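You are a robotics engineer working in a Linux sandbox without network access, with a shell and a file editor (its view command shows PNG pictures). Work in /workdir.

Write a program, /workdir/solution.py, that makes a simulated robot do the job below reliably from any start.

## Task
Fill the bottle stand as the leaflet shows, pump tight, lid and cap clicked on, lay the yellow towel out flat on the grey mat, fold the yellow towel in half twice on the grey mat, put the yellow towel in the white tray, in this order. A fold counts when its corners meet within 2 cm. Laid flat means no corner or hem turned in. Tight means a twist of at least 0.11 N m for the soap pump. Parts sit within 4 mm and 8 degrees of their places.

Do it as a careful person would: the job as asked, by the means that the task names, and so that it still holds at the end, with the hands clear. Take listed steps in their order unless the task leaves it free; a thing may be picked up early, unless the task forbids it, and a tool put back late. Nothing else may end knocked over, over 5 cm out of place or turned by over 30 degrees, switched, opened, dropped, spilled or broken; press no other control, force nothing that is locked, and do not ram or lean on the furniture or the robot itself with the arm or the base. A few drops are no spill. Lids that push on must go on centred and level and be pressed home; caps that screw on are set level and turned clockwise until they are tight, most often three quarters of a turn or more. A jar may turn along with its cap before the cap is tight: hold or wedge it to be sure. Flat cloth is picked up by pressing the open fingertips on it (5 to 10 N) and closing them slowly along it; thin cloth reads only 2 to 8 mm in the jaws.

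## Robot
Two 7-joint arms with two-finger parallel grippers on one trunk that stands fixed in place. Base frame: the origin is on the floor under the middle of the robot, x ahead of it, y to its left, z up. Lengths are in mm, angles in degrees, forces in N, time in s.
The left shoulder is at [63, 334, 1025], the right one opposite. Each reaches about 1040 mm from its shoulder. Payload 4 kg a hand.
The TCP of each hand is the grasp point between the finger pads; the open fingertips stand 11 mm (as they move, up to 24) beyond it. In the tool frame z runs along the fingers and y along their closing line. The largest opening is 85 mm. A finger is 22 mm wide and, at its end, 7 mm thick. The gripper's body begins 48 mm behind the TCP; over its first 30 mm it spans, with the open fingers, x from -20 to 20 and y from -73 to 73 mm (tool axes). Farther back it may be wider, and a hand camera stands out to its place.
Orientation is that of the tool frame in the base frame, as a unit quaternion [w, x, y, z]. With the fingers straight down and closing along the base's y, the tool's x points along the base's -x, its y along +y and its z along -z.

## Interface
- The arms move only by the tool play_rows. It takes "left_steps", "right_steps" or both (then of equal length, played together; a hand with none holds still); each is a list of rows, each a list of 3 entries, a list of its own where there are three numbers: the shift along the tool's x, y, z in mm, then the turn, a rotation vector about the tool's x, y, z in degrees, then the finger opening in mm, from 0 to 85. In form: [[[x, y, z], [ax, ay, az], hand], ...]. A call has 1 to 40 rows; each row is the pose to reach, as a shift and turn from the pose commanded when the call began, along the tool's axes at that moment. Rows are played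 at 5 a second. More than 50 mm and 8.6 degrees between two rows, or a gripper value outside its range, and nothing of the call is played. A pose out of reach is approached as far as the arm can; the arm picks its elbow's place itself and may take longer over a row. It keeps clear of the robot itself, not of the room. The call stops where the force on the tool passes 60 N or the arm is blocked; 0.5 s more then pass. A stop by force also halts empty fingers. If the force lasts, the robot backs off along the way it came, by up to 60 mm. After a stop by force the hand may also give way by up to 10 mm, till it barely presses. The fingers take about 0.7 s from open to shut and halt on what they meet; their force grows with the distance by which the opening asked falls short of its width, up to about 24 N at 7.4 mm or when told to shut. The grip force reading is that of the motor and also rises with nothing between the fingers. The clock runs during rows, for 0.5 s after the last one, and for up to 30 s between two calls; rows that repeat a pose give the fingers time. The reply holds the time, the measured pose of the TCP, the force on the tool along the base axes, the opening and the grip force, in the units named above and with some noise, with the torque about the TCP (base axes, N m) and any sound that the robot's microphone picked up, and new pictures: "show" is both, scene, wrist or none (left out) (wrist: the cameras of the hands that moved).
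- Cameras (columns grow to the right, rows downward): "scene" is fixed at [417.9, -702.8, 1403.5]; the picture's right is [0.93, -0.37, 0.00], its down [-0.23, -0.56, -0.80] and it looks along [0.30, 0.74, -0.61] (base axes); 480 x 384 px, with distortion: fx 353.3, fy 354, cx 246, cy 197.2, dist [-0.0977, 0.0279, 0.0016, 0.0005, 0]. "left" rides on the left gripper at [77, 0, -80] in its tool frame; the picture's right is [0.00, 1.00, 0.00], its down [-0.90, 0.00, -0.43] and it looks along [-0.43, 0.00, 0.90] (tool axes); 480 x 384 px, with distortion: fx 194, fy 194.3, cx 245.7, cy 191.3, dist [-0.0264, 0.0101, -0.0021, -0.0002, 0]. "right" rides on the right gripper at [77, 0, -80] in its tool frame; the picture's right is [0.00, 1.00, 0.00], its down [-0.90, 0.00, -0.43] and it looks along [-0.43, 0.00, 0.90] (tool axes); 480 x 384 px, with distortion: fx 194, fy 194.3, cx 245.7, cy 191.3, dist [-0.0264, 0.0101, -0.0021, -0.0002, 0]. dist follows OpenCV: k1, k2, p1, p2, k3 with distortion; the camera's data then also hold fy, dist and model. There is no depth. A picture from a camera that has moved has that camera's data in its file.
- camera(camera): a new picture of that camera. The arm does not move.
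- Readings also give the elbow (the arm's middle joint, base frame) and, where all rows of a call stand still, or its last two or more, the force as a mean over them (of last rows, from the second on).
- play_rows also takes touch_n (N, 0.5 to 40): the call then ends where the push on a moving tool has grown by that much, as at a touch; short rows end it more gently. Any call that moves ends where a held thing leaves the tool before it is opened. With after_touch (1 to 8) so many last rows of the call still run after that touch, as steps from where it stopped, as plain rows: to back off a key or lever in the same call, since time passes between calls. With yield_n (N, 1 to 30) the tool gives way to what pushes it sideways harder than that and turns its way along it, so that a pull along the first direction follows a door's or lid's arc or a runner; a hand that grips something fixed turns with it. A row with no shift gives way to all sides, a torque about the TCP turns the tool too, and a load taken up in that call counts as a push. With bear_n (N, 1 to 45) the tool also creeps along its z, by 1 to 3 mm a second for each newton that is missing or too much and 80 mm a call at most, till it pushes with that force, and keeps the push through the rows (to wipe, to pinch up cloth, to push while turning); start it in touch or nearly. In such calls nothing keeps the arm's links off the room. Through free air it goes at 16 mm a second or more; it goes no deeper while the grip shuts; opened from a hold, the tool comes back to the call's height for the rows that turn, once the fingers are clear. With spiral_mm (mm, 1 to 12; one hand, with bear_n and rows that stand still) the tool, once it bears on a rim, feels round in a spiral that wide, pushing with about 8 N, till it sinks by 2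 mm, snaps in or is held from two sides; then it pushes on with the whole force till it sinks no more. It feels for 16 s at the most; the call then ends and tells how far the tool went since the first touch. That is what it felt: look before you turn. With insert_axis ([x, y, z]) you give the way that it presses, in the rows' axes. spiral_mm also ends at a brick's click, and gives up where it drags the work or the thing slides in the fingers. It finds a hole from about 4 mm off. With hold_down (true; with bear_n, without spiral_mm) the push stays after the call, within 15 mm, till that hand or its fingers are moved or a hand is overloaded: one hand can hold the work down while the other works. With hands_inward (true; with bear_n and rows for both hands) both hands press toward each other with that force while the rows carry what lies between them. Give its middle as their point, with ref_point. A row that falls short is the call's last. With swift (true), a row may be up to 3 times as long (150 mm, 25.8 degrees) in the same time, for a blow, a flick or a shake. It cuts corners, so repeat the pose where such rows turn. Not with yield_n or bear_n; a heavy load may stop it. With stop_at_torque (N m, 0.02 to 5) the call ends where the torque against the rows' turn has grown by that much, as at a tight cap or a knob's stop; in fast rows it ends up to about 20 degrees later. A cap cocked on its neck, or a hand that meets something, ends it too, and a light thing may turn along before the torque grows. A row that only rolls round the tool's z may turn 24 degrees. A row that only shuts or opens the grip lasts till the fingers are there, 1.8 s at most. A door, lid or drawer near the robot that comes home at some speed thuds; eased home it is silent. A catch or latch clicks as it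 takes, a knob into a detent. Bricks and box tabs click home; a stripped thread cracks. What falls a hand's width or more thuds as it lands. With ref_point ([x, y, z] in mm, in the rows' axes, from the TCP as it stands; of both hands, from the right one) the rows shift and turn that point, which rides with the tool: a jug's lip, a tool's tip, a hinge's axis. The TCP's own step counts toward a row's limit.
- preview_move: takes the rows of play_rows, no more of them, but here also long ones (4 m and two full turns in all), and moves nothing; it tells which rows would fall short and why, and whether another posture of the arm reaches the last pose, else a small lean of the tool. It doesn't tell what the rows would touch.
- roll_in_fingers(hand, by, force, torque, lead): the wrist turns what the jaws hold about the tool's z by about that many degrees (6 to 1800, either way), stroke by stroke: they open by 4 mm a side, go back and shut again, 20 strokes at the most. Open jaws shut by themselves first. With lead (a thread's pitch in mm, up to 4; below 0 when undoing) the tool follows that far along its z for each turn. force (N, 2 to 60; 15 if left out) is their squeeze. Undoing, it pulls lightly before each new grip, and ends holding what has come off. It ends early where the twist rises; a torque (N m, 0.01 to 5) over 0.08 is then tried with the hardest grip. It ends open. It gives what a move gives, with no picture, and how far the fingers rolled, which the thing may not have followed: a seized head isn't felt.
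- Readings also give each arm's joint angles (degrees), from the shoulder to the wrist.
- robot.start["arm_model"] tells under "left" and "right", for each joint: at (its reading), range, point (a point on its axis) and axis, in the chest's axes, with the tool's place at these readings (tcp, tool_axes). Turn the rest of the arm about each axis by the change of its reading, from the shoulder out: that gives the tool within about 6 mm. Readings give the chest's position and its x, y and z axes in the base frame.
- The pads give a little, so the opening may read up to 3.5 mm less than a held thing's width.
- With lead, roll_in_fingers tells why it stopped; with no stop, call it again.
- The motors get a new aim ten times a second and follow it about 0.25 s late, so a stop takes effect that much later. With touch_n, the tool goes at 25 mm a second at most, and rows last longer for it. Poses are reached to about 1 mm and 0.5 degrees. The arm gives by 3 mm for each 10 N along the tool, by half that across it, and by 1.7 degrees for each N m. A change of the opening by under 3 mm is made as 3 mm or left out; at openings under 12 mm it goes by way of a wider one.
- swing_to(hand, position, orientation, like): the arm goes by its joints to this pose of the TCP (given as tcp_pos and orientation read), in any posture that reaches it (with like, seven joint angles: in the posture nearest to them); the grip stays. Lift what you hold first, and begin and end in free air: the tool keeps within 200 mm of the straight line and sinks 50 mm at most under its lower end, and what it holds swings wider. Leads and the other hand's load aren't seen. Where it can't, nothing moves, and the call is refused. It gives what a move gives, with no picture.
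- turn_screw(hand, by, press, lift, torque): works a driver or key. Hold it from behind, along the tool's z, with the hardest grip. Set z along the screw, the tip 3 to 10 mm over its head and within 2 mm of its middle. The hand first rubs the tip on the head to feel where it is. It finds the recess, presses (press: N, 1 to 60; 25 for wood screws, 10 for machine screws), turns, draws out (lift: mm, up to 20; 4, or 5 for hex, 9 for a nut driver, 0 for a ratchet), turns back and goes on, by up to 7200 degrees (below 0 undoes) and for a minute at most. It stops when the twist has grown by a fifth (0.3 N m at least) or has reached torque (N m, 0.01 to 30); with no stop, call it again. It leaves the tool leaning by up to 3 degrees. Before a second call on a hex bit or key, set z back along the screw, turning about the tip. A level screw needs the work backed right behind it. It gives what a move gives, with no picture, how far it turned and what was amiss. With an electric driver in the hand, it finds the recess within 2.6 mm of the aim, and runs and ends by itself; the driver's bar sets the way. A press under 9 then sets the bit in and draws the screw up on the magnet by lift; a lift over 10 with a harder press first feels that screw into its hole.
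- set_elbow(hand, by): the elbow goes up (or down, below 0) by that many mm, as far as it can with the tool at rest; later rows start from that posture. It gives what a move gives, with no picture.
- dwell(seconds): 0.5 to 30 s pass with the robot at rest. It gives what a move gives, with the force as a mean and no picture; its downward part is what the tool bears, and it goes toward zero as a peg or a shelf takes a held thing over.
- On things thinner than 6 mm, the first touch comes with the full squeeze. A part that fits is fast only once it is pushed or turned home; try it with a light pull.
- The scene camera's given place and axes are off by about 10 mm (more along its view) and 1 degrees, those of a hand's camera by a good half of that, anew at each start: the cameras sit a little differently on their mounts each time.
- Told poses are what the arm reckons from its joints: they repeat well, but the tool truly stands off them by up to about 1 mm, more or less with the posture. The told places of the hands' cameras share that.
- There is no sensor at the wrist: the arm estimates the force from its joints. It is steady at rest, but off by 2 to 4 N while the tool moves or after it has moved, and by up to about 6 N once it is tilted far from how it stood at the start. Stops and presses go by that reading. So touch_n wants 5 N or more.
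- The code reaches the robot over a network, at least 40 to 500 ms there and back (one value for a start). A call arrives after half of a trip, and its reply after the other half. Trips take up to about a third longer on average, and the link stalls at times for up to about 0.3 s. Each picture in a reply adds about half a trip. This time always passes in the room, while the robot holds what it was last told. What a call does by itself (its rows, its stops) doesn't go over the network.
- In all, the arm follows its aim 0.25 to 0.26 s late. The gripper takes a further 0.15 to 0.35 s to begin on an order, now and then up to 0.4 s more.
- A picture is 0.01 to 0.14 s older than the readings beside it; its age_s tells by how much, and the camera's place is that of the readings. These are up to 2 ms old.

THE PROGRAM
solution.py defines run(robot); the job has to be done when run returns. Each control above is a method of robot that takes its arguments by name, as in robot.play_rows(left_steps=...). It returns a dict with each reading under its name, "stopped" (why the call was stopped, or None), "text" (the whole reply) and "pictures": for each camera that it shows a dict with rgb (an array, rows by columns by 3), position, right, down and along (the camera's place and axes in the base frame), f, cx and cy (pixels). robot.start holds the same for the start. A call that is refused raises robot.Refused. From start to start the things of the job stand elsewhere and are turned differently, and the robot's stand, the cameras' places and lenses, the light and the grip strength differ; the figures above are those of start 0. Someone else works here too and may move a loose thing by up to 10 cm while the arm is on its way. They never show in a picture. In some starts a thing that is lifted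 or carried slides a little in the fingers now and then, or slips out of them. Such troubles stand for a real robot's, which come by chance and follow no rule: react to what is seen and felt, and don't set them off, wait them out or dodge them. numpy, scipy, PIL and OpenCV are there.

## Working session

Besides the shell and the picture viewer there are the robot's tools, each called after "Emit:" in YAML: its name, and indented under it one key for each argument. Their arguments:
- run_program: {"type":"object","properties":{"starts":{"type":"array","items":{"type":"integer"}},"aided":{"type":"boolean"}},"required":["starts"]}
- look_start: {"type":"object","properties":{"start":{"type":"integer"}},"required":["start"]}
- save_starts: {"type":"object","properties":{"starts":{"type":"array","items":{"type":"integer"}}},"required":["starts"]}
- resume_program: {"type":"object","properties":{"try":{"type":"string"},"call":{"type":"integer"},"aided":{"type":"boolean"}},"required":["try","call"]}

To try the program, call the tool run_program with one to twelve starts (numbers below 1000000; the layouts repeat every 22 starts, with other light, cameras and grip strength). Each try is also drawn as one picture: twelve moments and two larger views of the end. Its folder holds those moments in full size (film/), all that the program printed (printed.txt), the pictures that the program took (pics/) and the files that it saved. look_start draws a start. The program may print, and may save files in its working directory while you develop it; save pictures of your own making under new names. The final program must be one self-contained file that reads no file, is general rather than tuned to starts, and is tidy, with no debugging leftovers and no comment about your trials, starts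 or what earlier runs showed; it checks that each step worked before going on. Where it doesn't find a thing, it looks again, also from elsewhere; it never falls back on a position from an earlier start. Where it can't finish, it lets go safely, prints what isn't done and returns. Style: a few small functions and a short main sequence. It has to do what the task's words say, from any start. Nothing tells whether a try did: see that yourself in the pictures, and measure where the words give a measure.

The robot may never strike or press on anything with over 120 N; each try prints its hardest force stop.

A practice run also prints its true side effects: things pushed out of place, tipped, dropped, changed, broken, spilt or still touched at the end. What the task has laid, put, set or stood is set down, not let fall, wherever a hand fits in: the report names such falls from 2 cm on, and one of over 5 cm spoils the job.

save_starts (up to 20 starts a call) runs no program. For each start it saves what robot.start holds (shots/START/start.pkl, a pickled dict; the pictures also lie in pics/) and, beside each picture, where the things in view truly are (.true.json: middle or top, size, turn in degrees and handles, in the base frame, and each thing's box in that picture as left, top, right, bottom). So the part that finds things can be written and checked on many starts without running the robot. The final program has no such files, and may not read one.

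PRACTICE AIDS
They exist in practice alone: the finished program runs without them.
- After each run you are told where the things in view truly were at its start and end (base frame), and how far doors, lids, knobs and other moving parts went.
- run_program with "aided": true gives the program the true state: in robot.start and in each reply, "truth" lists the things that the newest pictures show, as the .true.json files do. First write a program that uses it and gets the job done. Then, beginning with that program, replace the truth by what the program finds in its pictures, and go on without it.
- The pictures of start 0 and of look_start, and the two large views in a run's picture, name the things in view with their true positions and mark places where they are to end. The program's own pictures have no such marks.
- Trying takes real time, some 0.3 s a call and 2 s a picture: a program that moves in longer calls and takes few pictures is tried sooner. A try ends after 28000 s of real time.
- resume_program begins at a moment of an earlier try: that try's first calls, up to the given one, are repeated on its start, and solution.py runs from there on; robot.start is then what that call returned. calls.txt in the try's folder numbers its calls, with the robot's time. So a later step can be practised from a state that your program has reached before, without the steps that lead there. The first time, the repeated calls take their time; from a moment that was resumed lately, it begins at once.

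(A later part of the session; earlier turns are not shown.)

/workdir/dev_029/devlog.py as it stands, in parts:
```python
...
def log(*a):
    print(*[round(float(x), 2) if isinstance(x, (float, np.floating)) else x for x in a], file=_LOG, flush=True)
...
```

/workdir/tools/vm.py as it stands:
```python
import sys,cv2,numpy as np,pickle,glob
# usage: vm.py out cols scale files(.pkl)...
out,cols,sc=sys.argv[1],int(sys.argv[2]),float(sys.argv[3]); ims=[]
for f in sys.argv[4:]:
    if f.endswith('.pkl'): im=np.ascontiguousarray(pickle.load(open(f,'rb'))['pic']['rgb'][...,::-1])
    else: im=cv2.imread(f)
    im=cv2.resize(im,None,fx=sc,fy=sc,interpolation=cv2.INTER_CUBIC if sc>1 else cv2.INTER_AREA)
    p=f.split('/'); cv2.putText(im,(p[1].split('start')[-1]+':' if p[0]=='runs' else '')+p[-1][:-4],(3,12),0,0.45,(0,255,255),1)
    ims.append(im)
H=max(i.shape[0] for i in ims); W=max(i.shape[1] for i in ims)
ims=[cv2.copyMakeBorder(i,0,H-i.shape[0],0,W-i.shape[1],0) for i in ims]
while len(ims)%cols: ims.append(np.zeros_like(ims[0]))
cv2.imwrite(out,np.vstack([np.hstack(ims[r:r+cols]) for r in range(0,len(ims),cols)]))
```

```bash
cd /workdir && cat dev/m_motion.py; cat tools/fa.py
```

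```text
# ---------------------------------------------------------------- arms

UPPER_ARM, FOREARM, WRIST = 420.8, 314.4, 309.5


def tip_length(opening):
    """How far the fingertips stand beyond the TCP."""
    return np.sqrt(57.15 ** 2 - (opening / 2 - 5.5) ** 2) - 32.6


@lru_cache(None)
def finger_shape(opening):
    """Points on the outside of one finger and of its knuckle, in tool axes."""
    y, tip, shut = opening / 2, tip_length(opening), 1 - opening / 85
    finger = chain([(11, y, tip - 40), (11, y, tip), (11, y + 7, tip), (11, y + 13, tip - 40)], 5)
    knuckle = chain([(19, 0, -48), (19, 12, -48), (19, y + 2, tip - 44), (11, y + 13, tip - 37), (14, y + 33, tip - 48),
                     (14, 73 - 8 * shut, 24 * shut - 87), (20, 38, -95)], 4)
    return [np.concatenate([part * (x, 1, 1) for x in (-1, 0, 1)]) for part in (finger, knuckle)]


@lru_cache(None)
def hand_shape(opening):
    """Points on the outside of the gripper and its camera, in tool axes."""
    parts = [part * (1, side, 1) for part in finger_shape(opening) for side in (-1, 1)]
    for spans in (((-55, -30), (-18, 18), (-115, -78)), ((60, 97), (-20, 20), (-115, -80)), ((35, 80), (-45, 45), (-160, -130))):
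        parts.append(block(*(np.linspace(*span, 4) for span in spans)))
    return np.concatenate([*parts, drum((38, -78), (42, -120), (46, -170), (46, -220), step=30)])


@lru_cache(None)
def finger_solids(opening):
    return [Solid(part * (1, side, 1)) for part in finger_shape(opening) for side in (-1, 1)]


def hand_points(p, R, opening):
    return p + hand_shape(round(opening)) @ R.T


def insist(stop):
    """Makes trouble of a move that stopped."""
    if stop:
        raise (OutOfReach if stop == "out of reach" else Trouble)(f"a move stopped: {stop}")


class Hand:
    """One arm: where its tool is, what it reads and what it can reach."""

    def __init__(self, rig, name):
        self.rig, self.name = rig, name
        start = rig.reply
        model = start["arm_model"][name]
        self.shoulder = start["chest position"] + np.array(model["point"][1]) @ start["chest axes"]
        self.base_sign = np.sign(model["axis"][0][2])
        self.roll_sign = np.sign(np.dot(model["axis"][6], model["tool_axes"][2]))
        self.opening = min(85.0, self.read("width"))
        self.p, self.R = self.pose()
        picture = start["pictures"][name]
        self.camera = (picture["position"] - self.p) @ self.R
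        self.camera_axes = self.R.T @ np.array([picture[axis] for axis in ("right", "down", "along")]).T
        self.mount, self.gain = np.zeros(6), np.ones(3)
        outward = 15 * np.sign(self.shoulder[1])
        self.rest = self.shoulder + 400 * toward(outward) + 10 * UP, aim(outward, 10)

    def read(self, what):
        return np.array(self.rig.reply[f"{self.name}_{what}"], float)[()]

    def pose(self):
        return self.read("tcp_pos"), Rotation.from_quat(np.roll(self.read("orientation"), -1)).as_matrix()

    def bearing(self, point):
        return heading(point - self.shoulder)

    def posture(self, p, R):
        """Stretch, wrist bend, roll of the last joint, roll of forearm plus tool, and the elbow at its highest."""
        wrist = p - WRIST * R[:, 2]
        stretch = norm(wrist - self.shoulder)
        line = (wrist - self.shoulder) / stretch
        along = min(UPPER_ARM, (stretch ** 2 + UPPER_ARM ** 2 - FOREARM ** 2) / (2 * stretch))
        side = unit([-line[1], line[0], 0])
        elbow = self.shoulder + along * line + np.sqrt(UPPER_ARM ** 2 - along ** 2) * unit(UP - line[2] * line)
        fore = unit(wrist - elbow)
        hinge = cross(fore, R[:, 2])
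        hinge = hinge * np.sign(hinge @ side) + 0.15 * side
        carried = swing_between(fore, R[:, 2]) @ side
        last, whole = (np.degrees(np.arctan2(-v @ R[:, 0], -v @ R[:, 1])) for v in (hinge, carried))
        return stretch, angle_between(fore, R[:, 2]), last, whole, elbow

    def ease(self, p, R, least_bend=0.0):
        """Room to the nearest limit of the arm: 1 is comfortable, under 0 out of reach."""
        stretch, bend, last, whole, _ = self.posture(p, R)
        return min((731 - stretch) / 40, (stretch - 300) / 40, (114 - bend) / 15, 1 + (bend - least_bend) / 20,
                   (170 - max(abs(last), abs(whole))) / 30, 1.0)

    def twisted(self):
        joints = self.read("joint angles")
        return joints[5] < 5 or abs(joints[4]) > 110

    def within_reach(self, p, R):
        """The axes, leant away from the shoulder as far as a stretched arm needs."""
        for tilt in range(0, 60, 2):
            leant = lean(self.bearing(p), tilt) @ R
            if norm(p - WRIST * leant[:, 2] - self.shoulder) < 724:
                break
        return leant

    def spine(self, p, R):
        """Points along the middle of the arm."""
        return chain([self.shoulder, self.posture(p, R)[4], p - WRIST * R[:, 2], p - 150 * R[:, 2]], 8)

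    def line(self, start, end):
        """The straight way between two poses, rolling the way round that the last joint allows, and its turn."""
        (p0, R0), (p1, R1) = start[:2], end[:2]
        tip = turn_of(swing_between(R0[:, 2], R1[:, 2]))
        roll = turn_of((turn(tip) @ R0).T @ R1)[2]

        def at(share):
            return p0 + (p1 - p0) * share, turn(tip * share) @ R0 @ turn(roll * share * UP)

        if abs(roll) + norm(tip) > 20:
            rolls = [self.posture(*at(share))[3] for share in np.linspace(0, 1, 9)]
            roll -= 360 * np.round(np.unwrap(rolls, period=360)[-1] / 360)
        return at, np.hypot(roll, norm(tip))


class Rig:
    """The robot, with its newest readings and moves in the base frame."""

    def __init__(self, robot):
        self.robot, self.reply, self.snaps = robot, robot.start, 0
        self.hands = self.left, self.right = Hand(self, "left"), Hand(self, "right")

    def other(self, hand):
        return self.right if hand is self.left else self.left

    def nearest(self, point):
        return min(self.hands, key=lambda hand: norm(hand.shoulder - point))

    def play(self, tracks, **options):
        """Plays {hand: [(place, axes, opening), ...]}; tells why it stopped, or None."""
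        for first in range(0, max(1, len(next(iter(tracks.values()))) - 1), 39):
            rows = {h.name + "_steps": [[((p - h.p) @ h.R).tolist(), turn_of(h.R.T @ R).tolist(), float(g)]
                                        for p, R, g in track[first:first + 40]] for h, track in tracks.items()}
            try:
                self.reply = self.robot.play_rows(**rows, **options)
            except self.robot.Refused as refusal:
                raise Trouble(f"a move was refused: {refusal}") from refusal
            self.snaps += "snap" in self.reply["text"]
            stop = self.reply["stopped"] or ("out of reach" if "short by" in self.reply["text"] else None)
            for hand, track in tracks.items():
                hand.p, hand.R, hand.opening = *hand.pose(), track[first:first + 40][-1][2]
            if stop:
                return stop
        return None

    def tracks(self, ways, step, swing):
        """Rows through {hand: [(place, axes, opening), ...]}; None keeps a value."""
        tracks = {hand: [(hand.p, hand.R, hand.opening)] for hand in ways}
        for goals in zip(*ways.values()):
            legs, count = {}, 1
            for hand, goal in zip(ways, goals):
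                last = tracks[hand][-1]
                goal = [old if new is None else new for new, old in zip(goal, last)]
                at, turned = hand.line(last, goal)
                legs[hand] = at, goal[2]
                count = max(count, int(np.ceil(max(norm(goal[0] - last[0]) / step, turned / swing))))
            for hand, (at, opening) in legs.items():
                tracks[hand] += [(*at(k / count), opening) for k in range(1, count + 1)]
        return {hand: track[1:] for hand, track in tracks.items()}

    def follow(self, ways, step=40.0, swing=7.0, **options):
        """Moves through way points; any stop is trouble."""
        insist(self.play(self.tracks(ways, step, swing), **options))

    def go(self, hand, p=None, R=None, opening=None, **options):
        self.follow({hand: [(p, R, opening)]}, **options)

    def travel(self, goals, height):
        """Takes {hand: (place, axes, opening)} there through free air at a safe height, and lets the arms settle."""
        ways = {}
        for hand, (p, R, opening) in goals.items():
            rise, over = at_height(hand.p, max(hand.p[2], height)), at_height(p, max(p[2], height))
            ways[hand] = [(rise, hand.R, None), (over, R, opening), (p, R, None), (p, R, None)]
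        tracks = {hand: [(p, hand.within_reach(p, R), g) for p, R, g in track[:-2]] + track[-2:]
                  for hand, track in self.tracks(ways, 75.0, 15.0).items()}
        insist(self.play(tracks, swift=True))

    def fly(self, hand, p, R, opening, height):
        """Takes an empty hand to a pose through free air; by its joints where the straight way would twist the arm."""
        at = hand.line((at_height(hand.p, max(hand.p[2], height)), hand.R), (at_height(p, max(p[2], height)), R))[0]
        if not hand.twisted() and all(hand.ease(q, hand.within_reach(q, axes), 30) > 0 for q, axes in map(at, np.linspace(0.1, 0.9, 9))):
            with suppress(OutOfReach):
                return self.travel({hand: (p, R, opening)}, height)
        rise, over = (at_height(q, max(q[2], height + 60)) for q in (hand.p, p))
        with suppress(OutOfReach):
            self.go(hand, rise, hand.within_reach(rise, hand.R), opening)
        self.swing(hand, over, hand.within_reach(over, R))
        self.travel({hand: (p, R, opening)}, p[2])

    def feel(self, hand, p, force=6.0):
        """Goes toward a place till the tool touches something; tells how far short it stopped."""
        stop = self.play(self.tracks({hand: [(p, None, None)]}, 5.0, 7.0), touch_n=force)
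        if stop and "as much as was asked" not in stop:
            insist(stop)
        return norm(hand.p - p)

    def press(self, hand, force, rows=4):
        """Bears straight down."""
        self.play({hand: [(hand.p, hand.R, hand.opening)] * rows}, bear_n=force, insert_axis=(-UP @ hand.R).tolist())

    def swing(self, hand, p, R):
        """Goes to a pose by the joints, ending with the elbow up; by way of its rest where there is no other."""
        _, bend, last, _, elbow = hand.posture(p, R)
        upper, wrist = elbow - hand.shoulder, p - WRIST * R[:, 2]
        like = [hand.base_sign * heading(upper), angle_between(upper, UP), 0, angle_between(upper, wrist - elbow),
                0, bend, hand.roll_sign * last]
        goal = dict(position=np.asarray(p, float).tolist(), orientation=np.roll(Rotation.from_matrix(R).as_quat(), 1).tolist())
        for attempt in range(4):
            with suppress(self.robot.Refused):
                self.reply = self.robot.swing_to(hand=hand.name, **goal, **({"like": np.array(like).tolist()} if attempt < 3 else {}))
                hand.p, hand.R = hand.pose()
                return
            with suppress(OutOfReach):
                self.go(hand, hand.rest[0] + 50 * attempt * UP, hand.rest[1])
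        raise OutOfReach("the arm finds no way")
import sys,json,glob,numpy as np
run=sys.argv[1]; tags=sys.argv[2].split(',')
f=lambda c:str(np.asarray(c).round().astype(int).tolist()).replace(' ','')
R={}
for p in glob.glob(f'/workdir/runs/{run}_start*/log.txt'):
    st=p.split('start')[1].split('/')[0]; w=held=''
    for l in open(p):
        if l.startswith('PINCH'): w='/'.join(x.split(': ')[1] for x in l.strip()[7:-1].split(', '))
        if l[:3] in ('F1 ','F2 ','F3 '): R.setdefault(l[:2],[]).append((json.loads(l[3:]),st,w))
for tag in tags:
    for d,st,w in sorted(R.get(tag,[]),key=lambda r:(r[0]['v'] if len(sys.argv)<4 else 0,r[1],r[0]['n'])):
        b,a=np.array(d['before']),np.array(d['after']); h=f"{d['v']} {st}:{d['n']} w{w}"
        if tag=='F1': print(h,'len',f([b[1,1]-b[0,1],b[3,1]-b[2,1],b[0,0]-b[2,0],b[1,0]-b[3,0]]),'res',f(a[2:]-a[:2]),'fix',f((a-b)[:2,:2]))
        if tag=='F2': print(h,'S',d['spread'],'pre',f([b[1]-b[0],b[2]-b[3]])[:],'res',f(a[1:]-a[0]),'base',f((a-b)[0,:2]),'seen',f(d['seen']))
        if tag=='F3': print(h,'' if d['ok'] else 'MISS',d['spread'],f((b[1:]-b[0])[:,:2]),'d',f(((a[1:]-a[0])-(b[1:]-b[0]))[:,:2]),'z',f(a[:,2]),'off',f(d['off']),'top',int(d['top']-744),f(d['size']))
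```

```bash
cd /workdir && python3 tools/fa.py 031 F1,F2,F3; grep -n "PHASE\|PLAN\|^F3" runs/031_start8/log.txt | cut -c1-420 | tail -12; cat tools/zoom.py
```

```text
A 13:76 w4.3/5.1 len [309,309,293,287] res [[3,4,14],[-2,4,14]] fix [[-1,-1],[7,-1]]
A 25:77 w4.5/4.5 len [313,303,290,290] res [[1,6,15],[-5,3,15]] fix [[0,0],[5,-2]]
A 5:93 w4.3/4.9 len [315,310,292,292] res [[4,5,13],[-3,5,9]] fix [[-1,-1],[3,1]]
A 54:77 w5.0/5.9 len [310,304,291,290] res [[13,5,16],[9,4,8]] fix [[0,-1],[2,0]]
B 3:77 w3.8/4.5 len [313,304,290,290] res [[12,4,15],[9,6,14]] fix [[1,1],[5,0]]
B 32:77 w6.1/4.8 len [311,310,289,288] res [[24,4,9],[19,4,6]] fix [[0,0],[1,1]]
B 8:95 w4.8/4.8 len [297,288,308,308] res [[15,12,13],[2,8,12]] fix [[1,1],[1,1]]
C 10:77 w4.4/4.4 len [312,307,292,283] res [[11,4,15],[5,4,7]] fix [[0,0],[2,0]]
C 16:94 w3.8/5.6 len [313,312,288,289] res [[10,7,14],[-3,7,18]] fix [[4,-2],[4,0]]
C 21:114 w3.9/4.3 len [310,316,289,290] res [[1,8,14],[-2,6,8]] fix [[2,0],[3,1]]
C 35:77 w4.4/5.2 len [309,303,291,285] res [[20,4,13],[10,9,7]] fix [[-2,-1],[2,0]]
C 10:95 w7.9 S 19 pre [[4,5,7],[4,11,15]] res [[4,5,5],[10,6,15],[-7,-4,23]] base [-3,0] seen [[-8,2],[-12,-141],[-164,-145],[-160,4]]
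C 13:94 w8.1 S 16 pre [[4,-2,14],[4,2,14]] res [[5,1,6],[5,2,13],[-11,-1,18]] base [0,-1] seen [[-14,6],[-10,-138],[-162,-144],[-163,2]]
C 16:113 w8.0 S 18 pre [[7,-3,18],[7,9,14]] res [[7,0,6],[11,1,14],[-6,-7,19]] base [2,-3] seen [[-8,1],[-16,-142],[-162,-146],[-159,8]]
C 21:134 w7.4 S 12 pre [[6,-2,8],[9,2,14]] res [[7,-3,3],[6,-3,11],[-6,-3,22]] base [0,0] seen [[4,1],[-2,-145],[-157,-145],[-157,3]]
C 25:95 w8.1 S 16 pre [[3,-5,15],[6,1,15]] res [[3,-3,6],[6,-6,15],[-10,-5,23]] base [-1,0] seen [[-7,4],[-12,-138],[-163,-139],[-161,12]]
C 3:95 w8.0 S 20 pre [[6,9,14],[5,12,15]] res [[6,10,6],[9,12,12],[-8,1,20]] base [-1,0] seen [[-7,6],[-11,-138],[-162,-147],[-162,3]]
C 32:95 w7.6 S 27 pre [[5,19,6],[6,23,9]] res [[5,19,5],[10,21,13],[-8,0,19]] base [0,0] seen [[2,3],[-18,-148],[-166,-146],[-158,8]]
C 35:95 w7.6 S 27 pre [[9,10,7],[5,20,13]] res [[8,10,4],[15,11,12],[-6,-8,19]] base [-1,0] seen [[2,5],[-24,-143],[-166,-140],[-160,14]]
C 5:111 w8.8 S 15 pre [[6,-3,9],[5,4,13]] res [[6,-1,6],[5,3,15],[-9,2,19]] base [0,-1] seen [[3,7],[0,-146],[-160,-143],[-163,6]]
C 54:95 w9.2 S 20 pre [[4,9,8],[6,13,16]] res [[5,9,6],[6,11,16],[-10,0,24]] base [-1,0] seen [[-7,2],[-12,-141],[-163,-149],[-161,1]]
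C 8:114 w8.4 S 26 pre [[8,2,12],[11,15,13]] res [[8,5,6],[10,2,11],[-6,-18,22]] base [0,0] seen [[-2,2],[-1,-158],[-156,-161],[-154,-2]]
S 13:118 w18.1  [21, 21] [[5,1],[6,3],[-16,4]] d [[-1,0],[-3,0],[0,5]] z [3,10,15,19] off [6,-7] top 36 [161,152,139,140]
S 13:149 w17.6  [24, 26] [[3,0],[1,3],[-20,10]] d [[-4,0],[-7,1],[-6,-2]] z [3,10,16,18] off [-6,-5] top 37 [140,137,114,137]
S 21:177 w17.2  [19, 20] [[8,-4],[7,-6],[-11,-1]] d [[-1,0],[-1,-1],[-2,-1]] z [3,6,14,25] off [10,-4] top 36 [164,159,149,135]
S 25:135 w16.8  [21, 22] [[1,-2],[0,-4],[-19,5]] d [[0,-1],[1,-1],[-1,0]] z [3,10,17,23] off [2,-5] top 39 [161,154,137,138]
S 3:135 w16.1  [22, 28] [[4,9],[5,12],[-17,10]] d [[0,0],[-1,-1],[-6,6]] z [3,9,15,20] off [3,-1] top 41 [165,156,149,135]
S 35:119 w17.6  [28, 27] [[9,10],[13,12],[-9,-4]] d [[-2,0],[-1,-2],[-5,5]] z [3,7,15,23] off [3,3] top 39 [167,157,139,146]
S 35:150 w18.8  [29, 32] [[11,10],[17,9],[-11,1]] d [[0,-7],[-3,-7],[-6,-7]] z [3,8,16,22] off [-2,-3] top 33 [160,143,115,149]
S 8:139 w17.2  [26, 24] [[8,4],[12,0],[-4,-20]] d [[0,-2],[-2,-2],[-4,3]] z [4,10,15,24] off [7,-5] top 45 [152,161,150,140]
S 8:170 w16.8  [23, 61] [[8,0],[10,-2],[-12,-10]] d [[-4,61],[-1,55],[-2,60]] z [3,3,8,22] off [-8,-5] top 35 [144,158,150,117]
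T 13:133 w17.6  [21, 24] [[4,1],[3,3],[-16,9]] d [[-1,-1],[-2,0],[-4,1]] z [3,10,16,19] off [5,-1] top 35 [161,155,139,133]
T 21:160 w16.0  [13, 19] [[8,-4],[8,-6],[-5,-5]] d [[0,0],[-1,0],[-6,4]] z [3,6,14,25] off [7,-6] top 35 [164,153,150,142]
T 21:197 w17.2  [20, 22] [[7,-4],[6,-7],[-13,-2]] d [[-2,2],[-2,1],[-5,4]] z [3,7,14,25] off [-8,2] top 35 [158,146,138,135]
T 25:119 w14.0  [17, 21] [[2,-2],[3,-3],[-14,-1]] d [[-1,0],[-3,-1],[-5,6]] z [3,10,16,23] off [4,-3] top 37 [156,156,138,139]
T 25:150 w15.1  [22, 44] [[1,-3],[1,-5],[-20,5]] d [[-9,9],[-10,9],[-19,16]] z [3,10,16,19] off [-5,-2] top 37 [137,144,119,136]
T 3:119 w14.3  [20, 22] [[6,10],[7,12],[-12,3]] d [[-2,-1],[-2,0],[-5,7]] z [3,9,14,22] off [5,2] top 41 [163,154,142,141]
T 3:150 w14.3  [28, 36] [[4,9],[4,11],[-23,16]] d [[0,-1],[-3,1],[-5,7]] z [3,9,14,20] off [-3,-5] top 39 [143,128,124,144]
T 35:134 w18.0  [27, 29] [[7,10],[12,10],[-14,1]] d [[4,0],[5,-1],[3,0]] z [3,6,12,21] off [4,0] top 40 [149,157,148,137]
T 8:154 w16.0  [24, 23] [[8,2],[10,-2],[-8,-17]] d [[0,-2],[0,0],[-4,7]] z [4,10,15,26] off [8,-4] top 36 [152,161,152,143]
X 10:135 w15.6  [19, 19] [[4,6],[5,7],[-13,-1]] d [[0,0],[0,-5],[0,-2]] z [3,8,16,24] off [1,4] top 37 [153,150,152,138]
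X 16:138 w14.3  [18, 18] [[6,0],[8,3],[-10,-2]] d [[0,-1],[-3,-2],[-3,1]] z [3,10,16,21] off [0,5] top 38 [147,141,152,140]
X 16:169 w15.7  [20, 20] [[5,-2],[3,1],[-15,0]] d [[6,-15],[8,-19],[8,-18]] z [5,9,16,21] off [-8,1] top 37 [133,140,129,136]
X 32:134 w16.0  [28, 28] [[5,20],[4,22],[-16,3]] d [[-1,-2],[-1,0],[-2,0]] z [3,6,13,21] off [3,3] top 38 [160,163,143,147]
X 5:150 w18.0  [18, 24] [[6,-3],[5,-1],[-12,-1]] d [[-2,0],[-3,-2],[-7,2]] z [6,10,19,23] off [4,4] top 36 [167,151,143,141]
X 54:119 w16.8  [21, 20] [[5,8],[6,12],[-14,4]] d [[0,-1],[-3,-1],[-1,1]] z [3,9,17,25] off [-2,5] top 39 [152,149,148,143]
X 54:150 w18.5  [20, 18] [[4,6],[2,10],[-17,5]] d [[3,-9],[5,-17],[6,-15]] z [3,9,15,24] off [-1,-3] top 34 [130,137,131,134]
Y 10:119 w10.8  [20, 19] [[5,5],[8,8],[-10,-2]] d [[-1,1],[-3,-1],[-3,1]] z [3,8,16,24] off [4,2] top 39 [156,154,146,139]
Y 10:150 w12.3  [19, 22] [[4,6],[5,2],[-13,-3]] d [[-2,-9],[-1,-11],[-1,-14]] z [3,10,16,24] off [-20,11] top 35 [136,139,124,128]
Y 16:154 w11.2  [18, 20] [[6,-1],[5,1],[-13,-1]] d [[-1,-1],[-2,0],[-2,1]] z [3,10,17,21] off [6,0] top 36 [153,147,151,135]
Y 32:119 w9.1  [29, 28] [[5,19],[8,22],[-13,2]] d [[0,1],[-4,0],[-3,1]] z [3,7,14,21] off [0,2] top 39 [160,164,143,149]
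Y 32:150 w10.1  [28, 30] [[4,18],[3,22],[-18,3]] d [[-2,-9],[-5,-15],[3,-20]] z [3,9,17,22] off [-20,5] top 37 [132,152,121,130]
Y 5:135 w10.8  [14, 18] [[6,-2],[6,3],[-8,0]] d [[0,-1],[-1,-4],[-4,-1]] z [6,11,20,24] off [4,6] top 37 [166,150,150,139]
Y 5:165 w14.8  [24, 22] [[4,-3],[2,-3],[-19,1]] d [[0,-12],[-2,-12],[1,-13]] z [8,10,17,22] off [-12,1] top 39 [160,145,137,131]
Y 54:135 w13.5  [20, 20] [[5,7],[3,11],[-15,5]] d [[-1,-1],[-1,-1],[-2,0]] z [3,9,16,24] off [3,8] top 37 [151,151,153,138]
slide 10:104 w7.9  [19, 20] [[5,5],[10,6],[-7,-4]] d [[0,0],[-2,2],[-3,2]] z [3,8,15,24] off [94,5] top 42 [160,151,149,141]
slide 13:103 w8.1  [16, 21] [[5,1],[5,2],[-11,0]] d [[0,0],[1,1],[-5,4]] z [3,9,16,20] off [84,109] top 37 [166,150,145,135]
slide 16:123 w8.0  [18, 18] [[7,0],[11,2],[-6,-6]] d [[-1,0],[-3,1],[-4,4]] z [3,9,18,22] off [99,25] top 37 [164,147,150,136]
slide 21:143 w7.4  [12, 13] [[7,-3],[6,-3],[-6,-3]] d [[1,-1],[2,-3],[1,-2]] z [3,6,14,25] off [-48,138] top 38 [164,149,152,145]
slide 25:104 w8.1  [16, 17] [[3,-3],[6,-6],[-10,-6]] d [[-1,1],[-3,3],[-4,5]] z [3,9,18,25] off [75,109] top 40 [146,152,153,142]
slide 3:104 w8.0  [20, 20] [[7,9],[10,11],[-8,1]] d [[-1,1],[-3,1],[-4,2]] z [3,9,14,22] off [90,108] top 42 [168,154,143,143]
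slide 32:104 w7.6  [27, 29] [[5,19],[10,21],[-8,-1]] d [[0,0],[-2,1],[-5,3]] z [3,6,13,21] off [88,16] top 40 [164,161,148,151]
slide 35:104 w7.6  [27, 28] [[7,11],[15,11],[-5,-8]] d [[2,-1],[-2,1],[-4,4]] z [3,7,14,23] off [73,122] top 39 [171,162,141,150]
slide 5:120 w8.8  [15, 14] [[6,-1],[5,3],[-9,2]] d [[0,-1],[1,0],[1,-2]] z [5,11,19,24] off [29,-27] top 42 [166,151,156,149]
slide 54:104 w9.2  [20, 21] [[5,8],[7,11],[-10,0]] d [[0,0],[-1,1],[-4,4]] z [3,8,15,24] off [100,5] top 41 [160,151,148,144]
slide 8:124 w8.4  [26, 26] [[8,5],[10,2],[-6,-18]] d [[0,-1],[2,-2],[2,-2]] z [3,9,13,25] off [82,138] top 47 [154,149,152,154]
189:PHASE opened 134
196:F3 {"n": 139, "t": 312.0, "v": "S", "ok": true, "spread": [26, 24], "before": [[0, 0, 3], [8, 4, 9], [12, 0, 13], [-4, -20, 25]], "pinched": [[-12, -4, 3], [-5, 1, 9], [-2, -1, 14], [-17, -19, 24]], "off": [7.0, -5.0], "there": 1, "top": 789.0, "size": [152.0, 161.0, 150.0, 140.0], "quad": [[573.0, 158.0, 757.0], [734.0, 157.0, 757.0], [724.0, 7.0, 757.0], [584.0, 7.0, 757.0]], "order_": [2, 1, 0, 3], "pics": [],
197:PLAN tray 0.4 0.4 left -94 0 0 0 [645.0, -51.0, 775.0]
205:PHASE pinched 144
209:PHASE carried 146
213:PHASE opened 149
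220:F3 {"n": 154, "t": 340.4, "v": "T", "ok": true, "spread": [24, 23], "before": [[0, 0, 4], [8, 2, 10], [10, -2, 15], [-8, -17, 24]], "pinched": [[-14, -4, 3], [-7, -1, 9], [-4, -4, 14], [-20, -18, 22]], "off": [8.0, -4.0], "there": 1, "top": 780.0, "size": [152.0, 161.0, 152.0, 143.0], "quad": [[571.0, 79.0, 757.0], [732.0, 71.0, 757.0], [714.0, -80.0, 757.0], [571.0, -74.0, 757.0]], "order_": [2, 1, 0, 3], "pics"
221:PLAN tray 0.4 0.4 right -97 0 0 8 [638.0, -347.0, 775.0]
230:PHASE pinched 160
234:PHASE carried 162
238:PHASE opened 165
245:F3 {"n": 170, "t": 372.6, "v": "S", "ok": true, "spread": [23, 61], "before": [[0, 0, 4], [8, 0, 10], [10, -2, 15], [-12, -10, 26]], "pinched": [[-16, -4, 3], [-8, -1, 9], [-6, -3, 14], [-28, -14, 23]], "off": [-8.0, -5.0], "there": 0, "top": 779.0, "size": [144.0, 158.0, 150.0, 117.0], "quad": [[538.0, -225.0, 757.0], [695.0, -205.0, 757.0], [702.0, -355.0, 757.0], [585.0, -361.0, 757.0]], "order_": [2, 1, 0, 3]
import sys,pickle,cv2,numpy as np
# zoom.py out cols half size RUN start:pic ...   crops round the towel's true centre
out,cols,half,size,run=sys.argv[1],int(sys.argv[2]),float(sys.argv[3]),int(sys.argv[4]),sys.argv[5]
import glob
tiles=[]
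for a in sys.argv[6:]:
    s,n=a.split(':'); f=glob.glob(f'runs/{run}_start{s}/v/{int(n):03d}_*.pkl')[0]
    d=pickle.load(open(f,'rb')); p=d['pic']; t=[t for t in d['truth'] if 'towel' in t['name']]
    c=np.array(t[0]['centre'] if t else (715,90,750.)); A=np.array([p[k] for k in ('right','down','along')])
    l=A@(c-np.array(p['position'])); px=np.array([p['cx'],p['cy']])+p['f']*l[:2]/l[2]; h=half/l[2]*p['f']
    M=np.array([[size/2/h,0,size/2-px[0]*size/2/h],[0,size/2/h,size*0.375-px[1]*size/2/h]])
    im=cv2.warpAffine(np.ascontiguousarray(p['rgb'][...,::-1]),M,(size,size*3//4),flags=cv2.INTER_CUBIC)
    cv2.putText(im,a,(4,14),0,0.5,(0,0,255),1); tiles.append(im)
while len(tiles)%cols: tiles.append(np.zeros_like(tiles[0]))
cv2.imwrite(out,np.vstack([np.hstack(tiles[i:i+cols]) for i in range(0,len(tiles),cols)]))
```

```bash
cd /workdir && ls runs/031_start8/v | tail -8; ls runs/031_start25/v | tail -8; python3 tools/vm.py viz/a.png 3 1.0 runs/031_start8/v/160_*.pkl runs/031_start8/v/162_*.pkl runs/031_start8/v/165_*.pkl runs/031_start8/v/170_*.pkl runs/031_start25/v/142_*.pkl runs/031_start25/v/150_*.pkl; sed -n 221,245p runs/031_start8/log.txt | cut -c1-260
```

```text
149_left.pkl
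152_left.pkl
154_left.pkl
160_right.pkl
162_right.pkl
165_right.pkl
168_right.pkl
170_right.pkl
129_left.pkl
133_right.pkl
135_right.pkl
140_right.pkl
142_right.pkl
145_right.pkl
148_right.pkl
150_right.pkl
PLAN tray 0.4 0.4 right -97 0 0 8 [638.0, -347.0, 775.0]
#155 t=344.5 rt=832 play_rows {'swift': True} | l n=11 p=[384.6, 563.0, 1036.7] w=84.8 gf=0.0 F=[0.7, -0.1, 0.6] Tz=-0.02 q=[31, 23, 92, 104, -29, 69, 33]
#156 t=348.3 rt=836 play_rows {'swift': True} | r n=12 p=[641.2, -60.4, 806.4] w=85.3 gf=0.0 F=[0.3, -0.3, -0.8] Tz=0.06 q=[34, 58, 21, 58, -20, 67, -111]
#157 t=349.7 rt=838 play_rows {} | r n=3 p=[641.4, -60.7, 772.3] w=85.3 gf=0.1 F=[-0.3, 0.4, 1.6] Tz=0.04 q=[34, 61, 21, 59, -20, 63, -110]
#158 t=353.8 rt=858 play_rows {'bear_n': 10, 'insert_axis': [-0.01, 0.0, 1.0]} | r n=7 p=[643.1, -59.4, 779.9] w=18.3 gf=28.0 F=[-1.7, 1.1, 11.7] Tz=-0.06 q=[34, 61, 21, 59, -20, 64, -110]
SHUT 12.05 -0.24 18.3
#159 t=355.2 rt=866 play_rows {} | r n=3 p=[641.1, -61.0, 787.6] w=16.8 gf=23.7 F=[0.2, -0.8, 0.6] Tz=-0.02 q=[34, 60, 21, 59, -20, 64, -111]
PINCH {'right': 16.8}
#160 t=None rt=869 camera {'camera': 'right'}
PHASE pinched 160
#161 t=359.6 rt=886 play_rows {} | r n=16 p=[640.9, -344.6, 781.7] w=16.8 gf=24.1 F=[-0.2, 2.8, 12.7] Tz=-0.02 q=[7, 53, 18, 76, -18, 54, -75]
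HELD {'right': (16.8, [-0.2, 2.8, 12.7])}
#162 t=None rt=889 camera {'camera': 'right'}
PHASE carried 162
#163 t=361.6 rt=897 play_rows {'bear_n': 6, 'insert_axis': [0.01, 0.0, 1.0]} | r n=4 p=[640.1, -345.9, 783.7] w=16.8 gf=23.7 F=[1.2, 2.3, 6.0] Tz=0.0 q=[7, 52, 18, 76, -18, 54, -75]
#164 t=364.8 rt=908 play_rows {'bear_n': 6, 'insert_axis': [0.0, 0.0, 1.0]} | r n=7 p=[638.6, -346.5, 771.5] w=85.3 gf=0.2 F=[0.2, -0.4, 3.2] Tz=0.23 q=[7, 54, 18, 77, -18, 53, -75]
#165 t=None rt=910 camera {'camera': 'right'}
PHASE opened 165
#166 t=366.8 rt=915 play_rows {} | r n=4 p=[638.7, -346.2, 841.1] w=85.3 gf=0.2 F=[1.2, -0.2, -0.7] Tz=-0.03 q=[8, 48, 19, 74, -16, 61, -76]
#167 t=369.4 rt=919 play_rows {'swift': True} | r n=9 p=[529.6, -235.6, 922.3] w=85.3 gf=0.1 F=[-1.9, -0.9, -0.1] Tz=0.19 q=[29, 22, 13, 109, 14, 35, -48]
#168 t=None rt=920 camera {'camera': 'right'}
#169 t=372.6 rt=922 play_rows {'swift': True} | r n=7 p=[538.8, -345.6, 921.9] w=85.3 gf=0.1 F=[-1.1, -1.8, 0.3] Tz=0.25 q=[-46, 31, -50, 108, 20, 36, 20]
#170 t=None rt=923 camera {'camera': 'right'}
SEEN 170 0.26 0.22 [[546, -219], [539, -226], [600, -218], [553, -241]] [(0.61, 7), (0.16, 165), (0.1, 121), (0.09, 84), (-1.39, 47)]
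F3 {"n": 170, "t": 372.6, "v": "S", "ok": true, "spread": [23, 61], "before": [[0, 0, 4], [8, 0, 10], [10, -2, 15], [-12, -10, 26]], "pinched": [[-16, -4, 3], [-8, -1, 9], [-6, -3, 14], [-28, -14, 23]], "off": [-8.0, -5.0], "there": 0, "top": 779.0, "size": [1
```

View /workdir/viz/a.png

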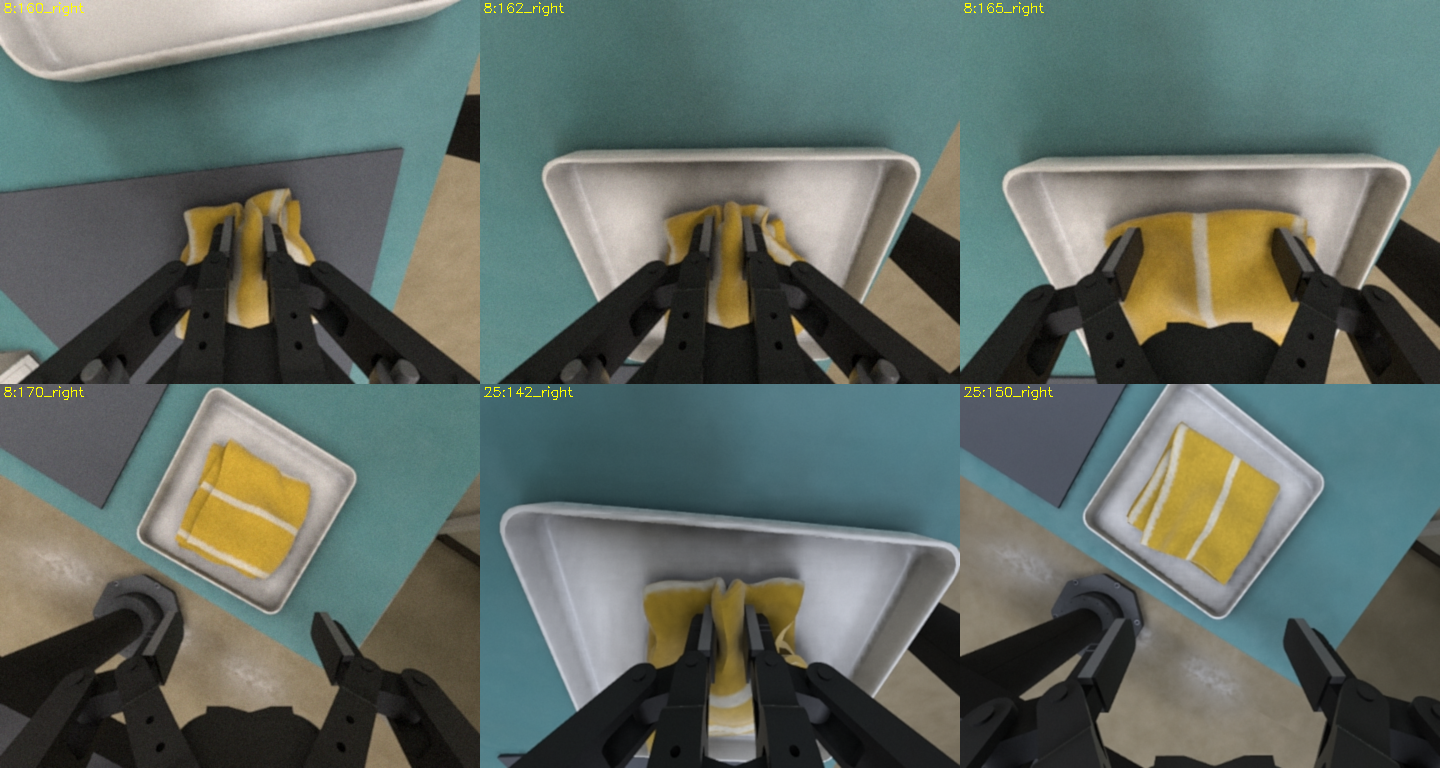

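```bash
cd /workdir && python3 - <<'E'
import json,glob,numpy as np
f=lambda c:str(np.asarray(c).round().astype(int).tolist()).replace(' ','')
for run in ('030','031'):
  for p in sorted(glob.glob(f'runs/{run}_start*/log.txt')):
    for l in open(p):
        if l.startswith('F1 '):
            d=json.loads(l[3:]); b=np.array(d['before'])
            print(run,d['v'],p.split('start')[1].split('/')[0],d['n'],*[k[:3]+f(np.array(d[k])[2:]-b[:2]*(1,1,0)) for k in ('carried','opened','after') if k in d], 'ids',d['ids'], 'seen',f(d['seen']))
E
grep -h PHASE runs/031_start32/log.txt | head -4;  grep -h PHASE runs/031_start13/log.txt | head -4
```

```text
030 C 10 76 car[[-36,8,19],[-36,9,21]] ope[[-32,10,30],[-34,0,48]] aft[[-2,8,19],[-1,12,17]] ids [0, 3] seen [[9,-151],[-6,169],[-151,163],[-133,-154]]
030 A 13 76 car[[-34,10,19],[-35,11,25]] ope[[-44,36,48],[-28,7,44]] aft[[5,12,21],[-5,15,17]] ids [0, 3] seen [[18,-150],[-11,170],[-154,159],[-129,-155]]
030 C 16 95 car[[-34,12,18],[-36,1,38]] ope[[-38,22,39],[-26,-18,55]] aft[[3,13,20],[18,2,10]] ids [1, 0] seen [[5,-145],[14,151],[-138,149],[-150,-148]]
030 B 18 116 car[[-32,13,26],[-38,8,26]] ope[[-36,20,42],[6,12,15]] aft[[6,10,10],[6,12,15]] ids [2, 3] seen [[1,-135],[5,154],[-148,157],[-159,-143]]
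030 C 21 62 car[[-36,17,21],[-35,4,33]] ope[[-45,23,25],[-25,11,33]] aft[[3,19,13],[-15,18,7]] ids [2, 3] seen [[11,-146],[-15,165],[-168,147],[-140,-148]]
030 A 25 77 car[[-35,7,18],[-34,8,22]] ope[[-37,19,38],[-32,-3,50]] aft[[-4,11,25],[-4,12,18]] ids [0, 3] seen [[11,-151],[-10,171],[-154,158],[-131,-156]]
030 B 25 175 car[[-32,19,28],[-33,12,29]] ope[[26,12,14],[5,12,15]] aft[[26,12,14],[5,12,15]] ids [1, 2] seen [[19,-148],[6,164],[-139,158],[-131,-164]]
030 B 3 77 car[[-36,9,26],[-35,9,30]] ope[[-37,27,42],[-30,1,38]] aft[[3,9,20],[-2,12,18]] ids [0, 3] seen [[13,-154],[-7,169],[-152,157],[-134,-156]]
030 B 32 76 car[[-34,13,22],[-36,11,27]] ope[[-34,27,51],[-35,3,41]] aft[[16,14,15],[-1,13,18]] ids [0, 3] seen [[24,-151],[-8,168],[-153,158],[-125,-160]]
030 C 32 195 car[[-36,20,39],[-34,12,21]] ope[[-20,48,53],[-44,-14,47]] aft[[20,20,8],[9,8,18]] ids [1, 2] seen [[15,-150],[3,164],[-139,159],[-132,-162]]
030 C 35 76 car[[-36,9,21],[-36,12,25]] ope[[-35,33,54],[-27,8,43]] aft[[4,12,18],[-5,15,16]] ids [0, 3] seen [[13,-150],[-11,170],[-153,161],[-133,-155]]
030 A 5 93 car[[-34,10,19],[-37,12,22]] ope[[-42,19,24],[-35,-3,46]] aft[[14,13,15],[1,10,17]] ids [0, 3] seen [[21,-154],[-1,170],[-146,163],[-129,-157]]
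030 A 54 76 car[[-35,10,18],[-36,10,21]] ope[[-39,26,48],[-34,-1,50]] aft[[-1,11,19],[0,14,16]] ids [0, 3] seen [[8,-152],[-9,170],[-150,161],[-135,-155]]
031 C 10 77 car[[-34,4,22],[-38,5,26]] ope[[-42,24,51],[-33,-8,48]] aft[[11,4,19],[7,4,10]] ids [3, 0] seen [[7,-154],[17,156],[-126,159],[-144,-159]]
031 A 13 76 car[[-32,6,25],[-35,6,22]] ope[[-26,12,47],[-41,-15,49]] aft[[2,3,18],[5,3,17]] ids [3, 0] seen [[-5,-154],[12,156],[-128,163],[-154,-157]]
031 C 16 94 car[[-32,7,22],[-35,8,19]] ope[[-41,28,52],[-31,-7,51]] aft[[14,5,19],[1,7,21]] ids [3, 0] seen [[11,-154],[5,161],[-140,159],[-137,-162]]
031 C 21 114 car[[-34,11,18],[-32,3,27]] ope[[-33,21,48],[-37,-12,51]] aft[[3,8,18],[1,7,11]] ids [1, 2] seen [[4,-150],[-4,160],[-147,160],[-140,-161]]
031 A 25 77 car[[-33,10,24],[-35,6,19]] ope[[-28,18,48],[-33,-6,47]] aft[[1,6,18],[0,1,18]] ids [3, 0] seen [[-7,-153],[12,155],[-130,163],[-154,-156]]
031 B 3 77 car[[-32,9,30],[-34,10,26]] ope[[-41,19,38],[-37,-13,49]] aft[[13,5,18],[14,6,17]] ids [3, 0] seen [[3,-153],[23,162],[-121,164],[-147,-153]]
031 B 32 77 car[[-32,7,31],[-34,3,25]] ope[[-40,8,32],[-40,2,36]] aft[[24,4,12],[20,5,9]] ids [3, 0] seen [[15,-151],[28,161],[-118,162],[-142,-152]]
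031 C 35 77 car[[-33,7,20],[-39,8,25]] ope[[-41,7,21],[-40,1,43]] aft[[18,3,16],[12,9,10]] ids [3, 0] seen [[12,-154],[23,160],[-120,158],[-143,-158]]
031 A 5 93 car[[-33,3,22],[-35,9,19]] ope[[-42,9,28],[-35,-5,44]] aft[[3,4,16],[0,6,17]] ids [0, 3] seen [[9,-152],[-1,167],[-146,163],[-140,-159]]
031 A 54 77 car[[-34,8,21],[-36,5,21]] ope[[-39,29,54],[-33,-8,51]] aft[[13,4,19],[11,4,11]] ids [3, 0] seen [[5,-152],[18,157],[-125,161],[-145,-157]]
031 B 8 95 car[[-35,10,29],[-35,10,29]] ope[[-31,24,35],[-24,2,30]] aft[[16,13,16],[3,9,19]] ids [0, 1] seen [[16,-147],[5,159],[-153,155],[-142,-143]]
PHASE pinched 67
PHASE carried 69
PHASE opened 71
PHASE pinched 86
PHASE pinched 66
PHASE carried 68
PHASE opened 70
PHASE pinched 85
```

```bash
cd /workdir && python3 tools/vm.py viz/a.png 4 0.8 runs/031_start13/v/0{67,69,71,76}_*.pkl runs/031_start32/v/0{68,70,72,77}_*.pkl runs/031_start3/v/0{68,70,72,77}_*.pkl || (ls runs/031_start32/v runs/031_start3/v | tr '\n' ' ')
```

```text
runs/031_start3/v: 004_right.pkl 006_right.pkl 008_right.pkl 010_right.pkl 012_right.pkl 018_left.pkl 020_left.pkl 022_left.pkl 024_left.pkl 026_left.pkl 033_right.pkl 035_right.pkl 037_right.pkl 039_right.pkl 049_left.pkl 051_left.pkl 053_left.pkl 055_right.pkl 057_left.pkl 059_right.pkl 067_right.pkl 069_right.pkl 071_left.pkl 075_left.pkl 077_left.pkl 079_left.pkl 081_left.pkl 086_left.pkl 088_left.pkl 090_left.pkl 093_left.pkl 095_left.pkl 102_left.pkl 104_left.pkl 109_left.pkl 111_left.pkl 114_left.pkl 117_left.pkl 119_left.pkl 124_left.pkl 126_left.pkl 129_left.pkl 133_right.pkl 135_right.pkl 140_right.pkl 142_right.pkl 145_right.pkl 148_right.pkl 150_right.pkl  runs/031_start32/v: 004_right.pkl 006_right.pkl 008_right.pkl 010_right.pkl 012_right.pkl 018_left.pkl 020_left.pkl 022_left.pkl 024_left.pkl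 026_left.pkl 033_right.pkl 035_right.pkl 037_right.pkl 039_right.pkl 049_left.pkl 051_left.pkl 053_left.pkl 055_right.pkl 057_left.pkl 059_right.pkl 067_left.pkl 069_right.pkl 071_left.pkl 075_left.pkl 077_left.pkl 079_left.pkl 081_left.pkl 086_left.pkl 088_left.pkl 090_left.pkl 093_left.pkl 095_left.pkl 102_left.pkl 104_left.pkl 109_left.pkl 111_left.pkl 114_left.pkl 117_left.pkl 119_left.pkl 124_left.pkl 126_left.pkl 129_left.pkl 132_left.pkl 134_left.pkl 140_right.pkl 142_right.pkl 145_right.pkl 148_right.pkl 150_right.pkl Traceback (most recent call last):
  File "/workdir/tools/vm.py", line 5, in <module>
    if f.endswith('.pkl'): im=np.ascontiguousarray(pickle.load(open(f,'rb'))['pic']['rgb'][...,::-1])
                                                               ~~~~^^^^^^^^
FileNotFoundError: [Errno 2] No such file or directory: 'runs/031_start13/v/067_*.pkl'
```

```bash
cd /workdir && python3 tools/vm.py viz/a.png 4 0.8 runs/031_start13/v/0{66,68,70,76}_*.pkl runs/031_start32/v/0{67,69,71,77}_*.pkl runs/031_start3/v/0{67,69,71,77}_*.pkl
```

```text
(no output)
```

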